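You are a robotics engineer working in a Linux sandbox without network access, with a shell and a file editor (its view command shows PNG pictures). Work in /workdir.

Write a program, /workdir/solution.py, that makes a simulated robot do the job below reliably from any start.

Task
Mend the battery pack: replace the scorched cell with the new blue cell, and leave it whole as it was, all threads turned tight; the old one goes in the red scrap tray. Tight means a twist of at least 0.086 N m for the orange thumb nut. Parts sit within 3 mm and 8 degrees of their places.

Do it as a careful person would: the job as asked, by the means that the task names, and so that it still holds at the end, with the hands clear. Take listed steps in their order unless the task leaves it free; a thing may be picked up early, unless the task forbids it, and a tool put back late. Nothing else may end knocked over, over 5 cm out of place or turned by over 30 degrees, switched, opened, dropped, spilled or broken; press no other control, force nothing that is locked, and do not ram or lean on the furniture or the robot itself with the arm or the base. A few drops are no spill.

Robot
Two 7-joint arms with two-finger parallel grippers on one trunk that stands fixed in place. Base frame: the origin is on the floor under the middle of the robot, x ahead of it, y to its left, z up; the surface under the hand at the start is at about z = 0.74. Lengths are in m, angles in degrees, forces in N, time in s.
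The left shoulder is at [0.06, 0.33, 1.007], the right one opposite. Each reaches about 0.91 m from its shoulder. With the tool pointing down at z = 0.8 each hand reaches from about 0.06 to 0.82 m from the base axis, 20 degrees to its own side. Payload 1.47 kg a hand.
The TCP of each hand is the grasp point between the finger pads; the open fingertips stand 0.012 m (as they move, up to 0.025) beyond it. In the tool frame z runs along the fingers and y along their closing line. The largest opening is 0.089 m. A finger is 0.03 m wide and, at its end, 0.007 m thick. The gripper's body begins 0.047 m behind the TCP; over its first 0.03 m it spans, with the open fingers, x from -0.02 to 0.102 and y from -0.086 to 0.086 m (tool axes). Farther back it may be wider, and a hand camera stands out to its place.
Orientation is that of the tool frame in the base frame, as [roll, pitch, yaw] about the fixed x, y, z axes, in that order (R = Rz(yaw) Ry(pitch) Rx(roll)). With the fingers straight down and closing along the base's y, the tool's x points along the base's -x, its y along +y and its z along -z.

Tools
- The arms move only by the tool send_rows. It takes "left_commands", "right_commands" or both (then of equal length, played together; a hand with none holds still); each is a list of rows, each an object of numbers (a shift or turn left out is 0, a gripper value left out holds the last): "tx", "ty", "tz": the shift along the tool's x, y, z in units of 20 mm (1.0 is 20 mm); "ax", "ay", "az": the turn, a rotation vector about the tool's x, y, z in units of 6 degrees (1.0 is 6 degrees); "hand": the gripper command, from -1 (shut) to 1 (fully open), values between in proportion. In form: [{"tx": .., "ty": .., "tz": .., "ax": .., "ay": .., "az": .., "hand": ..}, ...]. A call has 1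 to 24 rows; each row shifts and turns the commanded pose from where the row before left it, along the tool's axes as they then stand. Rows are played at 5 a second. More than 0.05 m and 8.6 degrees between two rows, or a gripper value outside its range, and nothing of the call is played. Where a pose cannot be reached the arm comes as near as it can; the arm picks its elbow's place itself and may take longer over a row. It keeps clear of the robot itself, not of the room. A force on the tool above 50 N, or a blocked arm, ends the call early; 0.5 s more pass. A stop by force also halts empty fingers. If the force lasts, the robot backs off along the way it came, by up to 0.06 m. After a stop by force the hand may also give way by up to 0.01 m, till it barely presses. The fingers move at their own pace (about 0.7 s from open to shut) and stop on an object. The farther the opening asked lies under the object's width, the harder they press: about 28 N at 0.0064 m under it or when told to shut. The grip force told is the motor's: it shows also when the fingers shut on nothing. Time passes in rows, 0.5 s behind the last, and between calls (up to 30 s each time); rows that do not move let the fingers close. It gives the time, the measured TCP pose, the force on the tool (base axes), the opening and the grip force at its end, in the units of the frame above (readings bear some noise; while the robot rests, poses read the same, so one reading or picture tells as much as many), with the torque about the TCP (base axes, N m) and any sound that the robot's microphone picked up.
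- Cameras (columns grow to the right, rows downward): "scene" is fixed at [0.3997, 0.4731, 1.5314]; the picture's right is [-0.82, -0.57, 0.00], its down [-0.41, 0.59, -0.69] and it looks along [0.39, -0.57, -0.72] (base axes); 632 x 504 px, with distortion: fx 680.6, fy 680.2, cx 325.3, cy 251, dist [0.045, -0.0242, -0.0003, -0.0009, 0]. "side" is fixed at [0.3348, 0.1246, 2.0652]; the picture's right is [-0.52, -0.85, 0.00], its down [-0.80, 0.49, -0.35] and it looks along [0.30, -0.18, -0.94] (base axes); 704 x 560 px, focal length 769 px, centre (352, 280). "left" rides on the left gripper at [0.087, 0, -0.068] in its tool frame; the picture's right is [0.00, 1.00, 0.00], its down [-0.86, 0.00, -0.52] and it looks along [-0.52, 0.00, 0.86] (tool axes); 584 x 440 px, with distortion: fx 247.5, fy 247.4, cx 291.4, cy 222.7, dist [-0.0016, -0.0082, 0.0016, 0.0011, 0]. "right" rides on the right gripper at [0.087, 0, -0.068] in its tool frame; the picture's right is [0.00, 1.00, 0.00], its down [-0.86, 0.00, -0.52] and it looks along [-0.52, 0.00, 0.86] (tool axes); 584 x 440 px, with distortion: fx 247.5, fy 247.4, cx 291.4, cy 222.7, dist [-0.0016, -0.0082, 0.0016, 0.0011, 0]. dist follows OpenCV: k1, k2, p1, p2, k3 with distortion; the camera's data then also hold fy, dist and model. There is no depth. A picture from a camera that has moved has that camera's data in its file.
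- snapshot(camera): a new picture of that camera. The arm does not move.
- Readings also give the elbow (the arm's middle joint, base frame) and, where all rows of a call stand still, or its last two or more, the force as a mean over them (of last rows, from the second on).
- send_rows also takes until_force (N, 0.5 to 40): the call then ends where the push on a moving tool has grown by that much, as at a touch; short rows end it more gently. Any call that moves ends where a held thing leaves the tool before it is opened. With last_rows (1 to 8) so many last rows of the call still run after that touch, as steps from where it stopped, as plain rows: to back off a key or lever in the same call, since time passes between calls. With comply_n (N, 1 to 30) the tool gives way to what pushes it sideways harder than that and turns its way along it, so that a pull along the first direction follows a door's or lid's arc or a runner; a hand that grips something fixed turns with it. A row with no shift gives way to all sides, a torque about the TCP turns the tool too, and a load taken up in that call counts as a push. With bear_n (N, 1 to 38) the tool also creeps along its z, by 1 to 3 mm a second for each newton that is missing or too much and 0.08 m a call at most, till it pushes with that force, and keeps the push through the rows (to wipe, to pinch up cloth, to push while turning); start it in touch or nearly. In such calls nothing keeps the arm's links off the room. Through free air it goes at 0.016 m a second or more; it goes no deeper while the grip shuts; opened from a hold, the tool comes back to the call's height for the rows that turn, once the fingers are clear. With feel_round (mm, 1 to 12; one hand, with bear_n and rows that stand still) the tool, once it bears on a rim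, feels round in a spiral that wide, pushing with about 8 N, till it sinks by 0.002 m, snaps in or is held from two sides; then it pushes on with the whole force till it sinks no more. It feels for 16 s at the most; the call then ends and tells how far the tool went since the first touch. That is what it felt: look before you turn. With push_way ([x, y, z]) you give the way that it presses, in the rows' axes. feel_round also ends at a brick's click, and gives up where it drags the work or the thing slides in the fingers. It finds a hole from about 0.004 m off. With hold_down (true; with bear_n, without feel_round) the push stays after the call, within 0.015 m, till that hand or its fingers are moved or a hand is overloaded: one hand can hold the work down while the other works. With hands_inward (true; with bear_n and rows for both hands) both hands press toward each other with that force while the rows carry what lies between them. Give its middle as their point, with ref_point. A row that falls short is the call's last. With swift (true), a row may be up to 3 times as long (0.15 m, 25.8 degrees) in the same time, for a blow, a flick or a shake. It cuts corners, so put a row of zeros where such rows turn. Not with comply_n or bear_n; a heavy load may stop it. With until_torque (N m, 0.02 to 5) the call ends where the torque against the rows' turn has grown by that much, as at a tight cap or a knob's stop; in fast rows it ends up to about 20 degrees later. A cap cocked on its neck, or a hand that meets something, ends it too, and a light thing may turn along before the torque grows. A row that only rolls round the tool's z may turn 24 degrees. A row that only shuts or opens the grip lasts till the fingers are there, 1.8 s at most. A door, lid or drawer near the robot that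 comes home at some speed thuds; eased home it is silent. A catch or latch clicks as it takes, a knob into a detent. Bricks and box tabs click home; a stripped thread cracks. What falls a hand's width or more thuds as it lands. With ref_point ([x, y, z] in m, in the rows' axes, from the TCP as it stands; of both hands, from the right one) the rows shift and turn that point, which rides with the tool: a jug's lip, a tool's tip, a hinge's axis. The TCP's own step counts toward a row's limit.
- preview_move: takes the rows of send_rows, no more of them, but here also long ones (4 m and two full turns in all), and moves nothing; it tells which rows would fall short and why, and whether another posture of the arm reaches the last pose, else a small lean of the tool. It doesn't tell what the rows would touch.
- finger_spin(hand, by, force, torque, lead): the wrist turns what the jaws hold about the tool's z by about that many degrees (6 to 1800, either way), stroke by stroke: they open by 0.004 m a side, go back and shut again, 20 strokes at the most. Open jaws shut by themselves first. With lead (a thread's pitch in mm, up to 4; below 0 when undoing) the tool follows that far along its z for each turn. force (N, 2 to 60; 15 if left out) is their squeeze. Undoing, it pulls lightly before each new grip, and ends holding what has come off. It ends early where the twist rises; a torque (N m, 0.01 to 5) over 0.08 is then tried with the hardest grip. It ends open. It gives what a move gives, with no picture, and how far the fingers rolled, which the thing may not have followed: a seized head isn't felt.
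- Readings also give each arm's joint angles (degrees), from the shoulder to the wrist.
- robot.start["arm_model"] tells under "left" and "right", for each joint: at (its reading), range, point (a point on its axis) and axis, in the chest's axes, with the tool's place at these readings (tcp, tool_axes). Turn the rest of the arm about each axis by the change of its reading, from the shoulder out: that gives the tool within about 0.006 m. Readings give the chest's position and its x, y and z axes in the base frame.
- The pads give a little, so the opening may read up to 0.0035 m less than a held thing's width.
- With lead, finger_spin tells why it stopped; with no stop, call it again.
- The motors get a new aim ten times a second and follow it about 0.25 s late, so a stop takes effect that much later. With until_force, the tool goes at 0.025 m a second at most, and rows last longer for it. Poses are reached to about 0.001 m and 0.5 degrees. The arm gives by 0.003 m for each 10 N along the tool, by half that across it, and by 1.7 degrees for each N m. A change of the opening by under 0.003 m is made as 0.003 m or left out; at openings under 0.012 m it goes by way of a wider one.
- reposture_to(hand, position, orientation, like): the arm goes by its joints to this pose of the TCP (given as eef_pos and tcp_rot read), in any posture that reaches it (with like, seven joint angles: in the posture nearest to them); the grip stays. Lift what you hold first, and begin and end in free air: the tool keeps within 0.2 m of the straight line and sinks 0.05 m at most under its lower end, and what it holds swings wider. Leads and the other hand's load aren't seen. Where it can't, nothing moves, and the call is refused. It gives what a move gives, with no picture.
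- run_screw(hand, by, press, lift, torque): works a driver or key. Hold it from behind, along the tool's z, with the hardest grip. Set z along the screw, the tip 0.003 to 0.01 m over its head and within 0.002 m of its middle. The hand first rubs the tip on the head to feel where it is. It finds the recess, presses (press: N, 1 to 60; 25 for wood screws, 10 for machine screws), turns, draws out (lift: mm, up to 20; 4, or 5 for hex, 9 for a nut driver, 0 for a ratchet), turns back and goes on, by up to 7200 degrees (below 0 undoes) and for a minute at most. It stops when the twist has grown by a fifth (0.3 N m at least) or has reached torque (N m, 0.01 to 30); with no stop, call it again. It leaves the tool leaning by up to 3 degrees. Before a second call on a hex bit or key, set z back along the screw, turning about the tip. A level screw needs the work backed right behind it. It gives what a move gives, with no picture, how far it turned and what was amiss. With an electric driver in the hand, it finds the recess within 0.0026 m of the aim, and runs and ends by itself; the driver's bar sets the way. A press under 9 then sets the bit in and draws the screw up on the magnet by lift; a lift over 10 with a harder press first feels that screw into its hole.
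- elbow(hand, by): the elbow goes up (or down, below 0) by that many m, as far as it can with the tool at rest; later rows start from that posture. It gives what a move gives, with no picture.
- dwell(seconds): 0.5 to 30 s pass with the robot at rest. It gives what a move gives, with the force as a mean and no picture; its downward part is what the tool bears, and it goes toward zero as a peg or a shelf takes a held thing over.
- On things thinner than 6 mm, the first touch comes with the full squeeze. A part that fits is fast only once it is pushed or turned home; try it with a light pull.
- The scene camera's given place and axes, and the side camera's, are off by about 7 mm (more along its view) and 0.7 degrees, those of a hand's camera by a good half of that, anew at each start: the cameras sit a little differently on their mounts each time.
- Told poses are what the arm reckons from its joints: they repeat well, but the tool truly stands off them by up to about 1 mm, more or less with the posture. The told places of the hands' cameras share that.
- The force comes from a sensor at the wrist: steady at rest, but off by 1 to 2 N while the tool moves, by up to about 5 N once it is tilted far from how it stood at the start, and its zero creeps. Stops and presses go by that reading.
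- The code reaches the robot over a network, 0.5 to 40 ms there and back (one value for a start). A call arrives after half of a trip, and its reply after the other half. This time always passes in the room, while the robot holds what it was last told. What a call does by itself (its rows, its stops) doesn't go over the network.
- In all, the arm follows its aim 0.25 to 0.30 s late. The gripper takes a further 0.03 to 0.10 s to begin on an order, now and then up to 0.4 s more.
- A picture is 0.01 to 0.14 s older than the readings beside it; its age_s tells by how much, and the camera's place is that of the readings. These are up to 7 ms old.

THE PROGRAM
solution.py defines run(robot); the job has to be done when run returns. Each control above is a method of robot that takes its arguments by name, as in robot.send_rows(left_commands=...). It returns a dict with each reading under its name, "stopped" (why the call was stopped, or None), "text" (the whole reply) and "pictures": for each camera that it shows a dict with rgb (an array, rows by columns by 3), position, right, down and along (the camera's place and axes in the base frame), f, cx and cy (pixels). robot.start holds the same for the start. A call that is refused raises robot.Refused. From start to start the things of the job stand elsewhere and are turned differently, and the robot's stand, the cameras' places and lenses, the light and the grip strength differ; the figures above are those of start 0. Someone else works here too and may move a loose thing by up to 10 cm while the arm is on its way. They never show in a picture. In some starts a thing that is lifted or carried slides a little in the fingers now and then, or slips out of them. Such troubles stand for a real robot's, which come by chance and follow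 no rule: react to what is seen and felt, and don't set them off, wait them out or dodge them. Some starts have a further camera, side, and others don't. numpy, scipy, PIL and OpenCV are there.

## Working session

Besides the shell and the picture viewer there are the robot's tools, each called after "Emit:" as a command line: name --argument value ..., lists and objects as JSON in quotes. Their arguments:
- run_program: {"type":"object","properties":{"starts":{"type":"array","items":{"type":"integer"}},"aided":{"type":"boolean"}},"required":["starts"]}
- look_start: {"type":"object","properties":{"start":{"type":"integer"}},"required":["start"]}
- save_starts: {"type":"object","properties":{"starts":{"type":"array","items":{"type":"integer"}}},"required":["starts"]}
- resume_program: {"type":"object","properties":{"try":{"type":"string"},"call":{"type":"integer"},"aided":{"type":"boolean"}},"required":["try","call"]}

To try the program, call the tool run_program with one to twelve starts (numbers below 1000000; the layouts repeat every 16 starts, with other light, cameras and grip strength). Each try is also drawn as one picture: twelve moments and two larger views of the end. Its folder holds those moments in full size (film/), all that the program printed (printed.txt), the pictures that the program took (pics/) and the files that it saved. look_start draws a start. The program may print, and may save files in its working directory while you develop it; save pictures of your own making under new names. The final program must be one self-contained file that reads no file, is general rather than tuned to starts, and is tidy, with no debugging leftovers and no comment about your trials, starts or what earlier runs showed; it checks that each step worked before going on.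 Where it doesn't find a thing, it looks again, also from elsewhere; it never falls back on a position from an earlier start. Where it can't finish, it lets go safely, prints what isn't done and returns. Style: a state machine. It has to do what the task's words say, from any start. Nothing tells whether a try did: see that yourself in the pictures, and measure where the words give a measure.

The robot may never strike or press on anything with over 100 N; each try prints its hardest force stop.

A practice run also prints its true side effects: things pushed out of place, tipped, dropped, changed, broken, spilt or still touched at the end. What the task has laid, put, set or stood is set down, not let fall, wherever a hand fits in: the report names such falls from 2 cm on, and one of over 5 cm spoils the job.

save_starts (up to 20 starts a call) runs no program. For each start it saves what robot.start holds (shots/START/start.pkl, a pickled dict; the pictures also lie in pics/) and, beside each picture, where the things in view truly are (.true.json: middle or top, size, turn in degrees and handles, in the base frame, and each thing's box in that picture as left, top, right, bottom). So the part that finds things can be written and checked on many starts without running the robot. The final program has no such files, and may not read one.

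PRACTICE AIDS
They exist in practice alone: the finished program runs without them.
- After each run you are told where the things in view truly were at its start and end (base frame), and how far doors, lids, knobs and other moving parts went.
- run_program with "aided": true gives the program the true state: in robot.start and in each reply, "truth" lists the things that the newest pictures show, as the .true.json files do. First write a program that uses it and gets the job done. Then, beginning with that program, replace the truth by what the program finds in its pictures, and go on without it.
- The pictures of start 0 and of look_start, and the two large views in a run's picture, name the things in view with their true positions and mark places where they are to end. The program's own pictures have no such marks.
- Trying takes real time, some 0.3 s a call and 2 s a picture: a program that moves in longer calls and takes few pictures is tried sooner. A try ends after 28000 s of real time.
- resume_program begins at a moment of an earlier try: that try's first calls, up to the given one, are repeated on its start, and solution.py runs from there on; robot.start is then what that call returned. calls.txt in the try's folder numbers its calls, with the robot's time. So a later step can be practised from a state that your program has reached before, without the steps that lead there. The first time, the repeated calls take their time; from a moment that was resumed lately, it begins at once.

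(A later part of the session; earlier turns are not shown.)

```bash
cd /workdir && cat src/a_geometry.py src/c_arm.py
```

```text
"""Mend a battery pack: swap its scorched cell for the new one and close the pack again.

A state machine undoes the two thumb nuts, parks nuts, cover and contact board on the table,
stands the scorched cell in the scrap tray, fits the new cell and builds the pack up again.
Every part is found with the hand cameras, by fitting its known outline to colour edges, and
is looked at again just before it is gripped and just before it is set in place. A part that
slips away or falls over is searched for, picked up as it lies and stood up again.

Lengths are in metres, angles in degrees; poses are 4 x 4 matrices in the base frame.
"""
from collections import Counter, namedtuple
from dataclasses import dataclass
from enum import Enum, auto
from itertools import product

import cv2
import numpy as np
from scipy.ndimage import uniform_filter
from scipy.spatial import ConvexHull
from scipy.spatial.transform import Rotation

# ------------------------------------------------------------------------------ dimensions

TABLE = 0.74
TRAY_FLOOR = 0.004          # both trays' floors, above the table
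CARRY_LEVEL = 0.874         # whatever travels stays above this height, clear of the nuts
SEARCH_HEIGHT = 1.0         # of the TCP, clear of a part however it has landed
WORK_AREA = ((0.24, 0.94), (-0.56, 0.56))
SEARCH_AREA = ((0.18, 0.94), (-0.56, 0.56))
SIDE_LIMIT = 0.50           # the hands keep within this of the middle, clear of the walls

# The pack, from the middle of its foot; x runs along the row of cells.
PLATE_TOP = 0.016
SOCKET_TOP = 0.0295
STUD_X = 0.067
STUD_TOP = 0.111
SOCKETS_X = (-0.046, -0.023, 0.0, 0.023, 0.046)
THREAD_LENGTH = 0.005
THREAD_PITCH = 0.0008

MAX_OPENING = 0.0889
PAD_MIDDLE = 0.013          # beyond the TCP, of the part of the pads that grips
MAX_STRETCH = 0.636         # shoulder to wrist, with the elbow still a little bent
FULL_STRETCH = 0.648        # and with the arm all but straight
MIN_STRETCH = 0.26          # and with the forearm still clear of the upper arm

# -------------------------------------------------------------------------------- geometry

UP = np.array([0.0, 0.0, 1.0])
RANDOM = np.random.default_rng(0)

Box = namedtuple("Box", "pose low high colour", defaults=(None,))
Piece = namedtuple("Piece", "points colour coloured_up_to", defaults=(np.inf,))


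def frame(position=(0.0, 0.0, 0.0), axes=np.eye(3)):
    pose = np.eye(4)
    pose[:3, :3], pose[:3, 3] = axes, position
    return pose


def turn(axis, angle):
    return frame(axes=Rotation.from_euler(axis, angle, degrees=True).as_matrix())


def raised(pose, height):
    return frame((0.0, 0.0, height)) @ pose


def at_height(pose, height):
    return raised(pose, height - pose[2, 3])


def nudged(pose, twist, pivot=None):
    """The pose shifted and turned (radians) in a pivot's frame, or else about its own origin."""
    pivot = frame(pose[:3, 3]) if pivot is None else pivot
    change = frame(twist[:3], Rotation.from_rotvec(twist[3:]).as_matrix())
    return pivot @ change @ inverse(pivot) @ pose


def transform(pose, points):
    return np.asarray(points) @ pose[:3, :3].T + pose[:3, 3]


def inverse(pose):
    return np.linalg.inv(pose)


def apart(a, b):
    """Level distance between two poses."""
    return float(np.linalg.norm(a[:2, 3] - b[:2, 3]))


def angle_between(a, b):
    return float(np.degrees(Rotation.from_matrix(a[:3, :3].T @ b[:3, :3]).magnitude()))


def yaw_of(pose):
    return float(np.degrees(np.arctan2(pose[1, 0], pose[0, 0])))


def tilt_of(pose):
    return float(np.degrees(np.arccos(np.clip(pose[2, 2], -1.0, 1.0))))


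def hand_pose(position, heading, pitch=0.0, roll=0.0):
    """Fingers down, the camera's side towards `heading` and lifted by `pitch`."""
    return frame(position) @ turn("z", heading) @ turn("x", 180.0 + roll) @ turn("y", pitch)


def slants(tool):
    return tilt_of(tool) < 155.0


def prism(length, width, bottom, top, corner=0.0):
    """Corner points of an upright prism with rounded corners."""
    angles = np.radians(np.arange(3.75, 360.0, 7.5) if corner else [45.0, 135.0, 225.0, 315.0])
    cos, sin = np.cos(angles), np.sin(angles)
    ring = np.c_[np.sign(cos) * (length / 2 - corner) + corner * cos,
                 np.sign(sin) * (width / 2 - corner) + corner * sin]
    return np.vstack([np.c_[ring, np.full(len(ring), z)] for z in sorted({bottom, top})])


def rod(diameter, bottom, top):
    return prism(diameter, diameter, bottom, top, diameter / 2)


def lattice(xs, ys, zs):
    return np.stack(np.meshgrid(xs, ys, zs, indexing="ij"), axis=-1).reshape(-1, 3)


def block(length, width, bottom, top, x=0.0, colour=None):
    return Box(np.eye(4), np.array([x - length / 2, -width / 2, bottom]),
               np.array([x + length / 2, width / 2, top]), colour)


def placed(pose, boxes):
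    return [box._replace(pose=pose @ box.pose) for box in boxes]


def corners(boxes, margin=0.0):
    return np.vstack([transform(box.pose, lattice(*zip(box.low - margin, box.high + margin)))
                      for box in boxes])


def box_points(box, spacing=(0.006, 0.006, 0.012)):
    """Points spread through a box."""
    return transform(box.pose, lattice(*(np.linspace(low, high, int((high - low) / step) + 2)
                                         for low, high, step in zip(box.low, box.high, spacing))))


def box_distance(box, points):
    local = transform(inverse(box.pose), points)
    return np.linalg.norm(np.maximum(np.maximum(box.low - local, local - box.high), 0.0), axis=1)


def gap_between(boxes, others):
    points = np.vstack([box_points(box) for box in boxes])
    return min((box_distance(other, points).min() for other in others), default=np.inf)


def fingertip(opening):
    """How far the fingertips stand beyond the TCP; they swing on links."""
    return float(np.sqrt(0.055 ** 2 - (opening / 2 - 0.009) ** 2) - 0.030)


def hand_boxes(opening, front=0.11):
    """The fingers, their links and the palm, in the tool frame; the camera is at the front."""
    inner, tip = opening / 2, fingertip(opening)
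    half = [((-0.015, inner, -0.05), (0.015, inner + 0.007, tip)),
            ((-0.015, inner, -0.05), (0.015, inner + 0.015, tip - 0.013)),
            ((-0.021, inner, -0.07), (0.021, inner + 0.032, tip - 0.038)),
            ((-0.021, 0.010, -0.07), (0.021, 0.086, -0.036))]
    palm = [((-0.022, -0.09, -0.077), (front, 0.09, -0.047)),
            ((-0.060, -0.09, -0.25), (front, 0.09, -0.077))]
    return [Box(turn("z", side), np.array(low), np.array(high))
            for side, boxes in ((0.0, half + palm), (180.0, half)) for low, high in boxes]


def clearance(tool, opening, obstacles):
    """The least distance from the hand to a set of points."""
    near = obstacles[np.linalg.norm(obstacles - tool[:3, 3], axis=1) < 0.25]
    hand = placed(tool, hand_boxes(opening))
    return min(box_distance(box, near).min(initial=0.1) for box in hand)


# ---------------------------------------------------------------------------------- things

class Place(Enum):
    PACK = auto()       # on its seat in the pack
    TABLE = auto()      # upright on the table or in the parts tray
    SCRAP = auto()
    HAND = auto()
    ASKEW = auto()      # found, but toppled, perched on something or hemmed in
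    LOST = auto()


@dataclass(eq=False)
class Thing:
    """A thing's shape, from the middle of its foot, and what is known of where it is."""

    name: str
    length: float
    width: float
    height: float
    pieces: list                # convex pieces whose outlines show while it stands
    body: np.ndarray = None     # corners of the part that the fingers grip, if not of its box
    rest: np.ndarray = None     # and of what stands out from that
    marks: np.ndarray = None    # light spots on its skin that tell its top from its foot
    grip_height: float = None   # of the TCP above the foot
    opening: float = None       # of the fingers on the way to it
    play: tuple = (0.0, 0.0)    # how far it may shift along and pitch (radians) in the fingers
    clarity: tuple = (0.7, 0.4)     # the support and visible share that make a fit a sighting
    seat: np.ndarray = None     # its pose in the holder's frame
    place: Place = Place.TABLE
    pose: np.ndarray = None
    fallen: bool = False        # it came to its place by a fall, and has yet to be set down

    def __post_init__(self):
        self.colour = self.pieces[0].colour
        self.round = self.length == self.width
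        self.boxes = [block(self.length, self.width, 0.0, self.height, colour=self.colour)]
        self.body = corners(self.boxes) if self.body is None else self.body
        self.points = self.body if self.rest is None else np.vstack([self.body, self.rest])
        self.middle = self.body.mean(axis=0)

    @property
    def fitted(self):
        return self.place is Place.PACK and not self.fallen

    def bottom_at(self, pose):
        return transform(pose, self.points)[:, 2].min()

    def top_at(self, pose):
        return transform(pose, self.points)[:, 2].max()


def upper_side(thing, pose):
    """The direction, in a thing's own frame, of the side that it turns up most."""
    up = pose[2, :3]
    if thing.round and abs(up[2]) < 0.7:
        return np.r_[up[:2], 0.0] / np.linalg.norm(up[:2])
    axis = 2 if thing.round else np.abs(up).argmax()
    return np.eye(3)[axis] * np.sign(up[axis])


def levelled(thing, pose):
    """The pose turned about the thing's middle until its upper side is level."""
    lean = Rotation.align_vectors([UP], [pose[:3, :3] @ upper_side(thing, pose)])[0]
    return nudged(pose, np.r_[np.zeros(3), lean.as_rotvec()], frame(transform(pose, thing.middle)))


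def outlines(thing, pose):
    """The pieces whose outlines show, however a thing lies."""
    if tilt_of(pose) < 25.0:
        return thing.pieces
    if thing.round:
        return [Piece(thing.body, thing.colour)]
    upper = (thing.body - thing.middle) @ upper_side(thing, pose) > 0.0
    return [Piece(thing.body[upper], thing.colour), Piece(thing.body, None)]


NUT_BORE, NUT_FACE = rod(0.001, 0.0194, 0.0194), rod(0.011, 0.0194, 0.0194)
CELL_CAP = rod(0.0115, 0.064, 0.064)


def make_holder():
    plate = Piece(prism(0.172, 0.072, 0.013, PLATE_TOP, 0.0145), "orange")
    holder = Thing("cell holder", 0.172, 0.072, PLATE_TOP, [plate], clarity=(0.7, 0.25))
    holder.boxes += [block(0.021, 0.021, PLATE_TOP, 0.081, x, "blue") for x in SOCKETS_X]
    holder.boxes += [block(0.005, 0.005, PLATE_TOP, STUD_TOP, x) for x in (-STUD_X, STUD_X)]
    holder.boxes += [block(0.116, 0.024, PLATE_TOP, SOCKET_TOP, colour="brown")]
    return holder


def make_nut(x):
    head, collar = rod(0.0179, 0.0083, 0.0194), rod(0.0085, 0.0003, 0.0003)
    return Thing("thumb nut", 0.0179, 0.0179, 0.020, [Piece(np.vstack([head, collar]), "orange")],
                 body=head, rest=collar, grip_height=0.030, opening=0.034, clarity=(0.6, 0.4),
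                 seat=frame((x, 0.0, 0.096)), place=Place.PACK)


def make_cover():
    lid, shell = prism(0.156, 0.039, 0.080, 0.080), prism(0.156, 0.039, 0.0, 0.080)
    lettering = lattice(np.linspace(-0.036, 0.036, 37), (-0.0195, 0.0195),
                        np.linspace(0.048, 0.057, 6))
    return Thing("cover", 0.156, 0.039, 0.080, [Piece(lid, "dark"), Piece(shell, None)],
                 marks=lettering, grip_height=0.074, opening=0.062, play=(0.002, 0.08),
                 seat=frame((0.0, 0.0, PLATE_TOP)), place=Place.PACK)


def make_board():
    face = prism(0.148, 0.026, 0.009, 0.010)
    contacts = lattice(SOCKETS_X, (-0.002, 0.002), [0.010])
    return Thing("contact board", 0.148, 0.026, 0.010, [Piece(face, "green")],
                 marks=contacts, grip_height=0.027, opening=0.046, play=(0.002, 0.08),
                 seat=frame((0.0, 0.0, 0.081)), place=Place.PACK)


def make_cell(name, pieces):
    white_ring = np.vstack([rod(0.0184, z, z) for z in np.linspace(0.052, 0.059, 5)])
    return Thing(name, 0.0184, 0.0184, 0.065, pieces, body=rod(0.0184, 0.0, 0.064),
                 marks=white_ring, grip_height=0.064, opening=0.040, play=(0.0, 0.03),
                 clarity=(0.55, 0.4))


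def make_new_cell():
    return make_cell("new cell", [Piece(rod(0.0182, 0.0005, 0.0635), "blue", 0.046),
                                  Piece(rod(0.0146, 0.064, 0.064), "grey")])


def make_old_cell():
    return make_cell("scorched cell", [Piece(rod(0.0182, 0.0005, 0.0635), "brown")])


def make_scrap_tray():
    shell = np.vstack([prism(0.116, 0.086, 0.001, 0.001, 0.011),
                       prism(0.119, 0.089, 0.020, 0.0235, 0.011)])
    tray = Thing("scrap tray", 0.120, 0.090, 0.024, [Piece(shell, "red")], clarity=(0.6, 0.4))
    tray.boxes = [Box(turn("z", side), np.array(low), np.array([0.060, 0.045, 0.024]), "red")
                  for side in (0.0, 180.0) for low in ((0.057, -0.045, 0.0), (-0.060, 0.042, 0.0))]
    return tray

# ------------------------------------------------------------------------------------ arms

ROW_SHIFT, ROW_TURN = 0.02, 6.0     # the units of a row
PAUSE = {"tx": 0.0}


class Setback(Exception):
    """A step didn't work; the state machine may try it again."""


class Arm:
    """One arm with its gripper and camera.

    Headings are counted so that the wrist stays within its range: times `sign`, they run from
    the camera facing the robot, round the inner side, to the camera facing the robot again.
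    """

    HEADINGS = (-162.0, 138.0)
    MAX_BEARING = 53.0      # from the shoulder inwards; beyond it the elbow meets the trunk

    def __init__(self, robot, side):
        self.robot, self.side = robot, side
        self.sign = 1.0 if side == "left" else -1.0
        self.reading = robot.start
        self.shoulder = np.add(robot.start["chest position"],
                               robot.start["arm_model"][side]["point"][0])
        self.aim = self.pose
        picture = robot.start["pictures"][side]
        axes = Rotation.from_matrix(np.c_[picture["right"], picture["down"], picture["along"]])
        self.mount = inverse(self.pose) @ frame(picture["position"], axes.as_matrix())
        self.calibrated = False
        self.held = None
        self.grasp = None       # the held thing's pose in the tool frame
        self.top = UP           # the side of it, in its own frame, that is up when it's set down
        self.span = 0.0         # the fingers' opening on it
        self.balks = []         # poses that it has failed to get to
        self.cramped = True     # its joints may stand near their limits

    def read(self, name):
        return self.reading[f"{self.side}_{name}"]

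    @property
    def pose(self):
        return frame(self.read("eef_pos"),
                     Rotation.from_euler("xyz", self.read("tcp_rot"), degrees=True).as_matrix())

    @property
    def opening(self):
        return self.read("gripper_width")

    def carry_height(self, pose):
        """The TCP height at which the hand, turned as at `pose`, passes over everything."""
        points = corners(hand_boxes(0.018))
        if self.held is not None:
            points = np.vstack([points, transform(self.grasp, self.held.points)])
        return CARRY_LEVEL - (points @ pose[2, :3]).min()

    def heading(self, pose):
        angle = self.sign * np.degrees(np.arctan2(pose[0, 1], -pose[1, 1]))
        return self.sign * ((angle + 195.0) % 360.0 - 195.0)

    def to_wrist(self, pose):
        return transform(pose, (0.0, 0.0, -0.247)) - self.shoulder

    def stretch(self, pose):
        """The distance from shoulder to wrist that a pose needs at the least."""
        x, y, z = self.to_wrist(pose) @ pose[:3, :3]
        return float(np.hypot(np.hypot(x, y) - 0.076, z))

    def reaches(self, pose, stretch=MAX_STRETCH):
        """A slanting hand has to point across the arm, or the wrist locks and the elbow swings."""
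        (low, high), (ahead, aside) = self.HEADINGS, pose[:2, 3] - self.shoulder[:2]
        outwards, fingers = self.to_wrist(pose)[:2], pose[:2, 2]
        across = abs(outwards @ fingers) < 0.8 * np.linalg.norm(outwards) * np.linalg.norm(fingers)
        return (low <= self.sign * self.heading(pose) <= high
                and MIN_STRETCH <= self.stretch(pose) <= stretch
                and np.degrees(np.arctan2(-self.sign * aside, ahead)) <= self.MAX_BEARING
                and (across or not slants(pose)))

    def balks_near(self, pose):
        return sum(apart(pose, balk) < 0.05 for balk in self.balks)

    def drawn_in(self, pose):
        """The pose, brought towards the shoulder until it is within reach."""
        inward = np.r_[(self.shoulder - pose[:3, 3])[:2], 0.0]
        step = frame(0.002 * inward / np.linalg.norm(inward))
        for _ in range(300):
            if self.stretch(pose) <= MAX_STRETCH + 0.004:
                break
            pose = step @ pose
        return pose

    def look(self):
        picture = self.robot.snapshot(camera=self.side)["pictures"][self.side]
        return View(picture, self.pose, self.opening, self.mount)

    def play(self, rows, **options):
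        """Send rows; returns why they were stopped, or None."""
        for first in range(0, len(rows), 24):
            self.reading = self.robot.send_rows(
                **{f"{self.side}_commands": rows[first:first + 24]}, **options)
            if self.reading["stopped"]:
                break
        self.aim = self.pose
        if self.held is not None and self.opening < self.span - 0.006:
            lost, self.held = self.held, None
            lost.place, lost.pose, lost.fallen = Place.LOST, self.pose @ self.grasp, True
            raise Setback(f"the {lost.name} slipped out of the fingers")
        return self.reading["stopped"]

    def rows_to(self, goal, step):
        """Rows along a straight line, with the wrist turning the way that stays in its range."""
        start, first, last = self.aim, self.heading(self.aim), self.heading(goal)
        lean, final_lean = (Rotation.from_matrix((turn("z", -heading) @ pose)[:3, :3])
                            for heading, pose in ((first, start), (last, goal)))
        change, shift = (lean.inv() * final_lean).as_rotvec(), goal[:3, 3] - start[:3, 3]
        count = int(max(np.linalg.norm(shift) / step,
                        (abs(last - first) + np.degrees(np.linalg.norm(change))) / 8.0)) + 1
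        rows, before = [], start
        for share in np.arange(1, count + 1) / count:
            after = (frame(start[:3, 3] + share * shift) @ turn("z", first + share * (last - first))
                     @ frame(axes=(lean * Rotation.from_rotvec(share * change)).as_matrix()))
            delta = inverse(before) @ after
            angles = Rotation.from_matrix(delta[:3, :3]).as_rotvec(degrees=True)
            values = np.r_[delta[:3, 3] / ROW_SHIFT, angles / ROW_TURN]
            rows.append(dict(zip(("tx", "ty", "tz", "ax", "ay", "az"), values.tolist())))
            before = after
        return rows

    def move(self, goal, step=0.035):
        """Go straight to a pose through free air."""
        stopped = self.play(self.rows_to(goal, step) + [PAUSE])
        miss = self.pose[:3, 3] - goal[:3, 3]
        if stopped or np.linalg.norm(miss) > 0.008 or angle_between(self.pose, goal) > 3.0:
            self.balks.append(goal)
            self.cramped = True
            raise Setback(f"the {self.side} hand didn't get where it was sent")
        if np.linalg.norm(miss) < 0.0012:       # so small a miss is partly the reading's own
            self.aim = frame(goal[:3, 3] + 0.4 * miss, self.pose[:3, :3])

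    def feel(self, goal, force, step=0.004):
        """Go straight towards a pose until something resists; returns whether it did."""
        return bool(self.play(self.rows_to(goal, step) + [PAUSE], until_force=force))

    def rise_to(self, height):
        if self.pose[2, 3] < height - 0.002:
            self.move(self.drawn_in(at_height(self.pose, height)), step=0.025)

    def travel(self, goal):
        """Go up to the carrying height, across with the fingers down, and down to a pose."""
        if self.cramped:
            self.stand_by()
        start = self.pose
        far = apart(start, goal) > 0.05
        upright = [hand_pose(pose[:3, 3], self.heading(pose)) for pose in (start, goal)
                   if slants(pose) and (far or angle_between(start, goal) > 20.0)]
        height = max(self.carry_height(pose) for pose in (start, *upright, goal))
        self.rise_to(height)
        for pose in upright:
            self.move(self.drawn_in(at_height(pose, max(height, pose[2, 3]))))
        if far and abs(self.read("joint angles")[4]) > 20.0:
            self.lift_elbow()
        if goal[2, 3] < height - 0.002:
            self.move(self.drawn_in(at_height(goal, height)))
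        self.move(goal, step=0.025)

    def lift_elbow(self):
        """The elbow drifts outwards as the wrist turns, which takes the shoulder to its limit."""
        self.reading = self.robot.elbow(hand=self.side, by=0.3)
        self.aim = self.pose

    def roll(self, angle, feed=0.0):
        """Turn about the tool's axis, clockwise from above, and sink by `feed` on the way."""
        count = int(np.ceil(abs(angle) / 23.9))
        self.play([{"az": angle / count / ROW_TURN, "tz": feed / count / ROW_SHIFT}] * count)

    def twist_after(self, angle):
        """Turn a little and read the twist at rest, where the sensor is steady."""
        self.play([{"az": angle / ROW_TURN}, PAUSE, PAUSE])
        return self.read("moment")[2]

    def fingers(self, opening):
        aim = self.aim
        self.play([{"hand": float(np.clip(2 * opening / MAX_OPENING - 1, -1.0, 1.0))}])
        if np.linalg.norm(aim[:3, 3] - self.pose[:3, 3]) < 0.001:
            self.aim = aim

    def stand_by(self):
        """Wait beside the work. Going by the joints keeps the elbow in, clear of the walls."""
        position, heading = [0.33, 0.33 * self.sign, 1.06], -150.0
        if self.cramped or apart(self.pose, frame(position)) > 0.02:
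            self.cramped = False
            self.rise_to(0.98)
            self.reading = self.robot.reposture_to(
                hand=self.side, position=position, orientation=[180.0, 0.0, heading * self.sign],
                like=[0.0, -35.0, 0.0, 135.0, 0.0, 80.0, heading])
            self.aim = self.pose
```

```bash
cd /workdir && cat tmp/nutface.py; echo ------; cat dev/drop.py; echo ------; cat tmp/o1.py; echo ------; cat dev/hook.py; echo -----; cat dev/sum.sh; cat dev/sub.py; ls dev; ls runs | tail -5
```

```text
exec(open('/workdir/dev/sv.py').read())
import re,collections
nut=make_nut(0); out=collections.defaultdict(list)
for r in sorted(glob.glob('/workdir/runs/04[147]_*'))+sorted(glob.glob('/workdir/runs/036_*')):
    L=open(r+'/log.txt').read()
    for m in re.finditer(r'SNAP (\d+) (\S+)\n\s+fit thumb nut (\d) sup ([\d.]+) vis \S+ \[(.*?)\].*tilt (\d+)',L):
        if float(m[4])<0.45: continue
        v=snap(r.split('/')[-1],int(m[1])); pose=frame(np.array(m[5].split(),float)/1e3)
        R=v.image[...,0]; row=[]
        for d in (0.010,0.011,0.012):
            f=v.values(R,transform(pose,rod(d,0.0194,0.0194))); row.append(np.percentile(f,10)/np.median(f))
        row.append(v.values(R,transform(pose,NUT_BORE)).mean()/np.median(f)); row.append(float(m[4]))
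        out[(m[6] if int(m[6]) in (0,180) else 'other',m[3])].append(row)
for k,v in sorted(out.items()):
    v=np.array(v); print(k,len(v)); print(np.round(np.percentile(v,[0,2,50,100],axis=0).T,2).tolist())
------

# ===== deliberate drops, to practise the recovery =====
_DROPPED = Counter(); _move0 = Arm.move; _DR = None
DROP = {'thumb nut': 1, 'cover': 1, 'contact board': 1, 'new cell': 1, 'scorched cell': 1}
PITCHES = (0, 0, 30, 60); WHEN = None
def _move(self, goal, step=0.035):
    global _DR
    if _DR is None: _DR = np.random.default_rng(int(abs(self.robot.start['left_eef_pos'][0]) * 1e4) + int(_time.time()) % 1000)
    t = self.held; st = _stack()
    if t is not None and st.endswith('travel') and 'right_part' not in st and _DROPPED[t] < DROP.get(t.name, 0) and apart(self.pose, goal) > 0.03 and (WHEN is None or any(w in st for w in WHEN)):
        _DROPPED[t] += 1; f = _DR.uniform(0.0, 1.0); p = _DR.choice(PITCHES)
        mid = frame(self.pose[:3, 3] * (1 - f) + goal[:3, 3] * f, self.pose[:3, :3]) @ turn('y', p)
        mid = at_height(mid, max(mid[2, 3], self.carry_height(mid)))
        if not self.reaches(mid): mid = self.drawn_in(mid)
        _log('>>>> DROP', t.name, 'f %.2f pitch %d' % (f, p))
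        rows = self.rows_to(mid, step); self.play(rows[:-1] or [{'tx': 0.0}]); rows[-1]['hand'] = 2 * (self.span + 0.01) / MAX_OPENING - 1
        self.play(rows[-1:] + [{'tx': 0.0}]); self.fingers(0.0)
    return _move0(self, goal, step)
Arm.move = _move
LIFT_DROP = {}; _LD = Counter(); _feel0 = Arm.feel
def _feel(self, goal, force, step=0.004):
    global _DR
    if _DR is None: _DR = np.random.default_rng(int(abs(self.robot.start['left_eef_pos'][0]) * 1e4) + int(_time.time()) % 1000)
    t = self.held; st = _stack()
    if t is not None and st.endswith('take/lift') and goal[2, 3] - self.pose[2, 3] > 0.025 and _LD[t] < LIFT_DROP.get(t.name, 0):
        _LD[t] += 1; H = goal[2, 3] - self.pose[2, 3]; f = _DR.uniform(0.9, 1.0) if t.name == "contact board" else _DR.uniform(0.45, 1.0)
        _feel0(self, raised(self.pose, f * H), force, step)
        free = f * H > 0.032 if t.name == 'contact board' else True
        mid = self.pose @ frame((_DR.uniform(-0.003, 0.003), _DR.uniform(-0.002, 0.002), 0)) @ turn('y', _DR.uniform(-4, 4)) if free else self.pose
        _log('>>>> DROP at lift', t.name, 'h %.0f' % (f * H * 1e3))
        self.play(self.rows_to(mid, step) + [{'tx': 0.0}]); self.fingers(self.span + 0.008); self.fingers(0.0)
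    return _feel0(self, goal, force, step)
Arm.feel = _feel
------
DROP = {'cover': 1, 'contact board': 1, 'new cell': 1}; PITCHES = (0, 0, 20); WHEN = None
------


# ===== development hook (not part of the final program) =====
import pickle as _pickle, sys as _sys, time as _time, traceback as _tb
np.set_printoptions(precision=2, suppress=True, linewidth=200)
_TL = []; _LOG = None; _TRUTH = []; _N = [0, 0]; _CTX = []
def _log(*a):
    print(*a, file=_LOG); _LOG.flush()
def _stack():
    f = _sys._getframe(2); out = []
    while f:
        n = f.f_code.co_name
        if not n.startswith(('_', '<')) and n not in ('run', 'play', 'call'): out.append(n)
        if n == 'run': break
        f = f.f_back
    return '/'.join(out[::-1])
class _Proxy:
    def __init__(s, robot): s._r = robot; s.start = robot.start; s.Refused = robot.Refused; s._last = robot.start
    def __getattr__(s, name):
        def call(**k):
            r = getattr(s._r, name)(**k); _N[0] += 1
            if 'truth' in r and r['truth']: _TRUTH[:] = r['truth']
            if name == 'snapshot':
                if SAVE:
                    side = k['camera']; arm = [a for a in _JOB.bench.arms if a.side == side][0]
                    d = dict(r); d['tag'] = _stack(); d['state'] = {a: b for a, b in s._last.items() if a not in ('pictures', 'truth')}
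                    d['mount'] = arm.mount; d['grasp'] = arm.grasp if arm.held else None; d['held'] = arm.held.name if arm.held else None
                    d['things'] = [(t.name, t.place.name, t.pose, t.seat) for t in [_JOB.bench.holder, _JOB.bench.scrap] + _JOB.bench.parts]
                    _pickle.dump(d, open('snap%03d_%s.pkl' % (_N[1], d['tag'].split('/')[0]), 'wb'))
                _TL.append((_N[0], s._last['time'], [(t['name'], t['centre'], t['yaw'], t['tilt']) for t in r.get('truth', []) if 'foot_top_z' in t and 'shirt' not in t['name'] and 'leaflet' not in t['name']])); _pickle.dump(_TL, open('truth.pkl', 'wb'))
                _log('#%d SNAP %d %s' % (_N[0], _N[1], _stack())); _N[1] += 1
                for arm in _JOB.bench.arms:
                    if arm.held is not None and _TRUTH: _log('   HELD', arm.held.name, _true(arm.held, arm.pose @ arm.grasp, arm.pose))
            elif 'left_eef_pos' in r:
                s._last = r; h = 'left' if 'left_commands' in k or k.get('hand') == 'left' else 'right'
                o = {a: b for a, b in k.items() if 'commands' not in a}
                err = ''
                if _CTX: err = 'err %s' % ((np.array(r[h + '_eef_pos']) - _CTX.pop()[:3, 3]) * 1e3); _CTX.clear()
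                ex = ' '.join(l[:70] for l in r['text'].split('\n') if not l.startswith(('left', 'right', 'chest', 'time')) or 'sound' in l)
                _log('#%d t%.0f %s %s n%d %s %s %s F%s Mz%s w%s g%s %s %s %s' % (_N[0], r['time'], h[0], _stack(), len(k.get(h + '_commands', [])), r[h + '_eef_pos'], r[h + '_tcp_rot'], err, r[h + '_contact_force'], r[h + '_moment'][2], r[h + '_gripper_width'], r[h + '_grip_force'], o or '', ex, 'q=' + ','.join('%d' % q for q in r[h + '_joint angles'])) + ' ey=%.2f' % r[h + '_elbow'][1])
            return r
        return call
def _true(thing, pose, tool=None):
    key = {'new cell': 'blue cell'}.get(thing.name, thing.name)
    c = [t for t in _TRUTH if key in t['name'] and 'foot_top_z' in t]
    if not c: return ''
    mid = transform(pose, (0, 0, thing.height / 2 if thing.name != 'cell holder' else 0.0555))
    t = min(c, key=lambda t: np.linalg.norm(np.array(t['centre']) - mid))
    if tool is not None: return 'true-believed (tool axes) %s tilt %s yaw %.1f' % ((t['centre'] - mid) @ tool[:3, :3] * 1e3, t['tilt'], 0 if thing.round else (yaw_of(pose) - t['yaw'] + 90) % 180 - 90)
    return 'TRUE-ERR %s yaw %.1f tilt %s' % ((mid - t['centre']) * 1e3, 0 if thing.round else (yaw_of(pose) - t['yaw'] + 90) % 180 - 90, t['tilt'])
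def _wrap(cls, name, after=None, before=None):
    f = getattr(cls, name)
    def _w(*a, **k):
        b = before(*a, **k) if before else None
        r = f(*a, **k)
        if after: after(r, b, *a, **k)
        return r
    setattr(cls, name, _w)
_wrap(Arm, 'rows_to', before=lambda s, goal, step: _CTX.append(goal))
_wrap(Bench, 'fit_standing', after=lambda r, b, s, views, thing, *a, **k: _log('   fit', thing.name, len(views), 'sup %.2f vis %.2f' % (r.support, r.visible), np.round(r.pose[:3, 3] * 1e3, 1), 'yaw %.1f' % yaw_of(r.pose), _true(thing, r.pose)))
_wrap(Bench, 'check_grasp', before=lambda s, arm, view: arm.grasp.copy(), after=lambda r, b, s, arm, view: _log('   grasp', arm.held.name, 'change', (arm.grasp - b)[:3, 3] * 1e3, Rotation.from_matrix(arm.grasp[:3, :3] @ b[:3, :3].T).as_rotvec(degrees=True), 'now', arm.grasp[:3, 3] * 1e3, _true(arm.held, view.tool @ arm.grasp)))
_wrap(Bench, 'seated_at', after=lambda r, b, s, views, part: _log('   seated', part.name, None if r is None else ((r - s.holder.pose @ part.seat)[:3, 3] * 1e3, _true(part, r))))
def _ax(pose): return 'x%s z%s' % (pose[:3, 0], pose[:3, 2])
def _tr(part, pose):
    key = {'new cell': 'blue cell'}.get(part.name, part.name)
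    c = [t for t in _TRUTH if key in t['name'] and 'foot_top_z' in t]
    if not c: return 'no truth'
    mid = transform(pose, (0, 0, part.height / 2)); t = min(c, key=lambda t: np.linalg.norm(np.array(t['centre']) - mid))
    return 'mid %s err %s tilt %.0f true tilt %s' % (np.round(mid * 1e3), (mid - t['centre']) * 1e3, tilt_of(pose), t['tilt'])
_wrap(Finder, 'candidates', after=lambda r, b, s, views, part, radius: [_log('   cand', part.name, _tr(part, p)) for p in r])
_wrap(Finder, 'measure', after=lambda r, b, s, views, part, rough: _log('   FOUND', part.name, None if r is None else (s.place_of(part, r).name, _tr(part, r), _ax(r))))
_wrap(Handler, 'choose_righting_grip', after=lambda r, b, s, thing: r and _log('   RGRIP', thing.name, r[0].side, 'cost %.2f span %.3f top %s pitch %.0f heading %.0f' % (r[1].cost, r[1].span, r[1].top, np.degrees(np.arctan2(r[1].tool[2, 0], -r[1].tool[2, 2])), r[0].heading(r[1].tool)), 'in thing', transform(inverse(thing.pose), r[1].tool[:3, 3]) * 1e3))
_fit0 = fit
def fit(*a, **k):
    r = _fit0(*a, **k)
    if 'pivot' in k or k.get('calibrate') or 'seated_at' in _stack():
        d = inverse(a[0][0].tool) @ r.pose; d0 = inverse(a[0][0].tool) @ a[2]
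        _log('      f sup %.2f vis %.2f' % (r.support, r.visible), (d - d0)[:3, 3] * 1e3, Rotation.from_matrix(d[:3, :3] @ d0[:3, :3].T).as_rotvec(degrees=True), 'mount %s' % (r.mount[:3, 3] * 1e3) if k.get('calibrate') else '')
    return r
_si = Setback.__init__
def _init(s, *a): _si(s, *a); _log('!!!! SETBACK', *a)
Setback.__init__ = _init
SAVE = True
_print0 = print
def print(*a, **k):
    if 'file' in k or not str(a[0]).startswith('Setback'): _print0(*a, **k)
def run(robot):
    global _LOG, _JOB
    _LOG = open('log.txt', 'w')
    _JOB = Job(_Proxy(robot))
    try: _JOB.run()
    except Exception:
        _log(_tb.format_exc()); print(_tb.format_exc()[-900:])
    print('calls', _N)
-----
#!/bin/bash
# one line per run, then its setbacks
for r in /workdir/runs/$1*; do echo "$(basename $r): $(grep -c '^#' $r/log.txt) calls; leant $(grep -c leant $r/log.txt); $(grep -E 'SETBACK|FOUND|RGRIP' $r/log.txt | head -${2:-12} | sed -E "s/ +/ /g; s/['()]//g; s/ x\[.*//; s/ cost.* pitch/ p/; s/ in thing.*//; s/!!!! SETBACK/!!/; s/ mid \[[^]]*\]//" | tr '\n' ';')"; done
def sub(f,a,b):
    f='/workdir/src/'+{'a':'a_geometry','b':'b_vision','c':'c_arm','d':'d_job','e':'e_fsm'}.get(f,f)+'.py'
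    s=open(f).read(); assert s.count(a)==1,(f,a,s.count(a)); open(f,'w').write(s.replace(a,b))
def between(f,a,z,b):
    f='/workdir/src/'+{'a':'a_geometry','b':'b_vision','c':'c_arm','d':'d_job','e':'e_fsm'}.get(f,f)+'.py'
    s=open(f).read(); assert s.count(a)==1,(f,a,s.count(a)); i=s.index(a); j=s.index(z,i+len(a)); open(f,'w').write(s[:i]+b+s[j:])
ba.py
ba2.py
col.py
drop.py
e1.py
e10.py
e11.py
e2.py
e3.py
e4.py
e5.py
e6.py
e7.py
e8.py
e9.py
fk.py
fo.py
fs.py
ft.py
held.py
hook.py
lg.sh
lib0.py
lib1.py
mont.py
ov.py
ps.py
rec.sh
rg.py
st.py
sub.py
sum.sh
sv.py
sy.py
td.py
tl.py
tn.py
tt.py
tv.py
tw.py
v0.py
walls.py
047_start131
047_start132
047_start133
047_start134
047_start135
```

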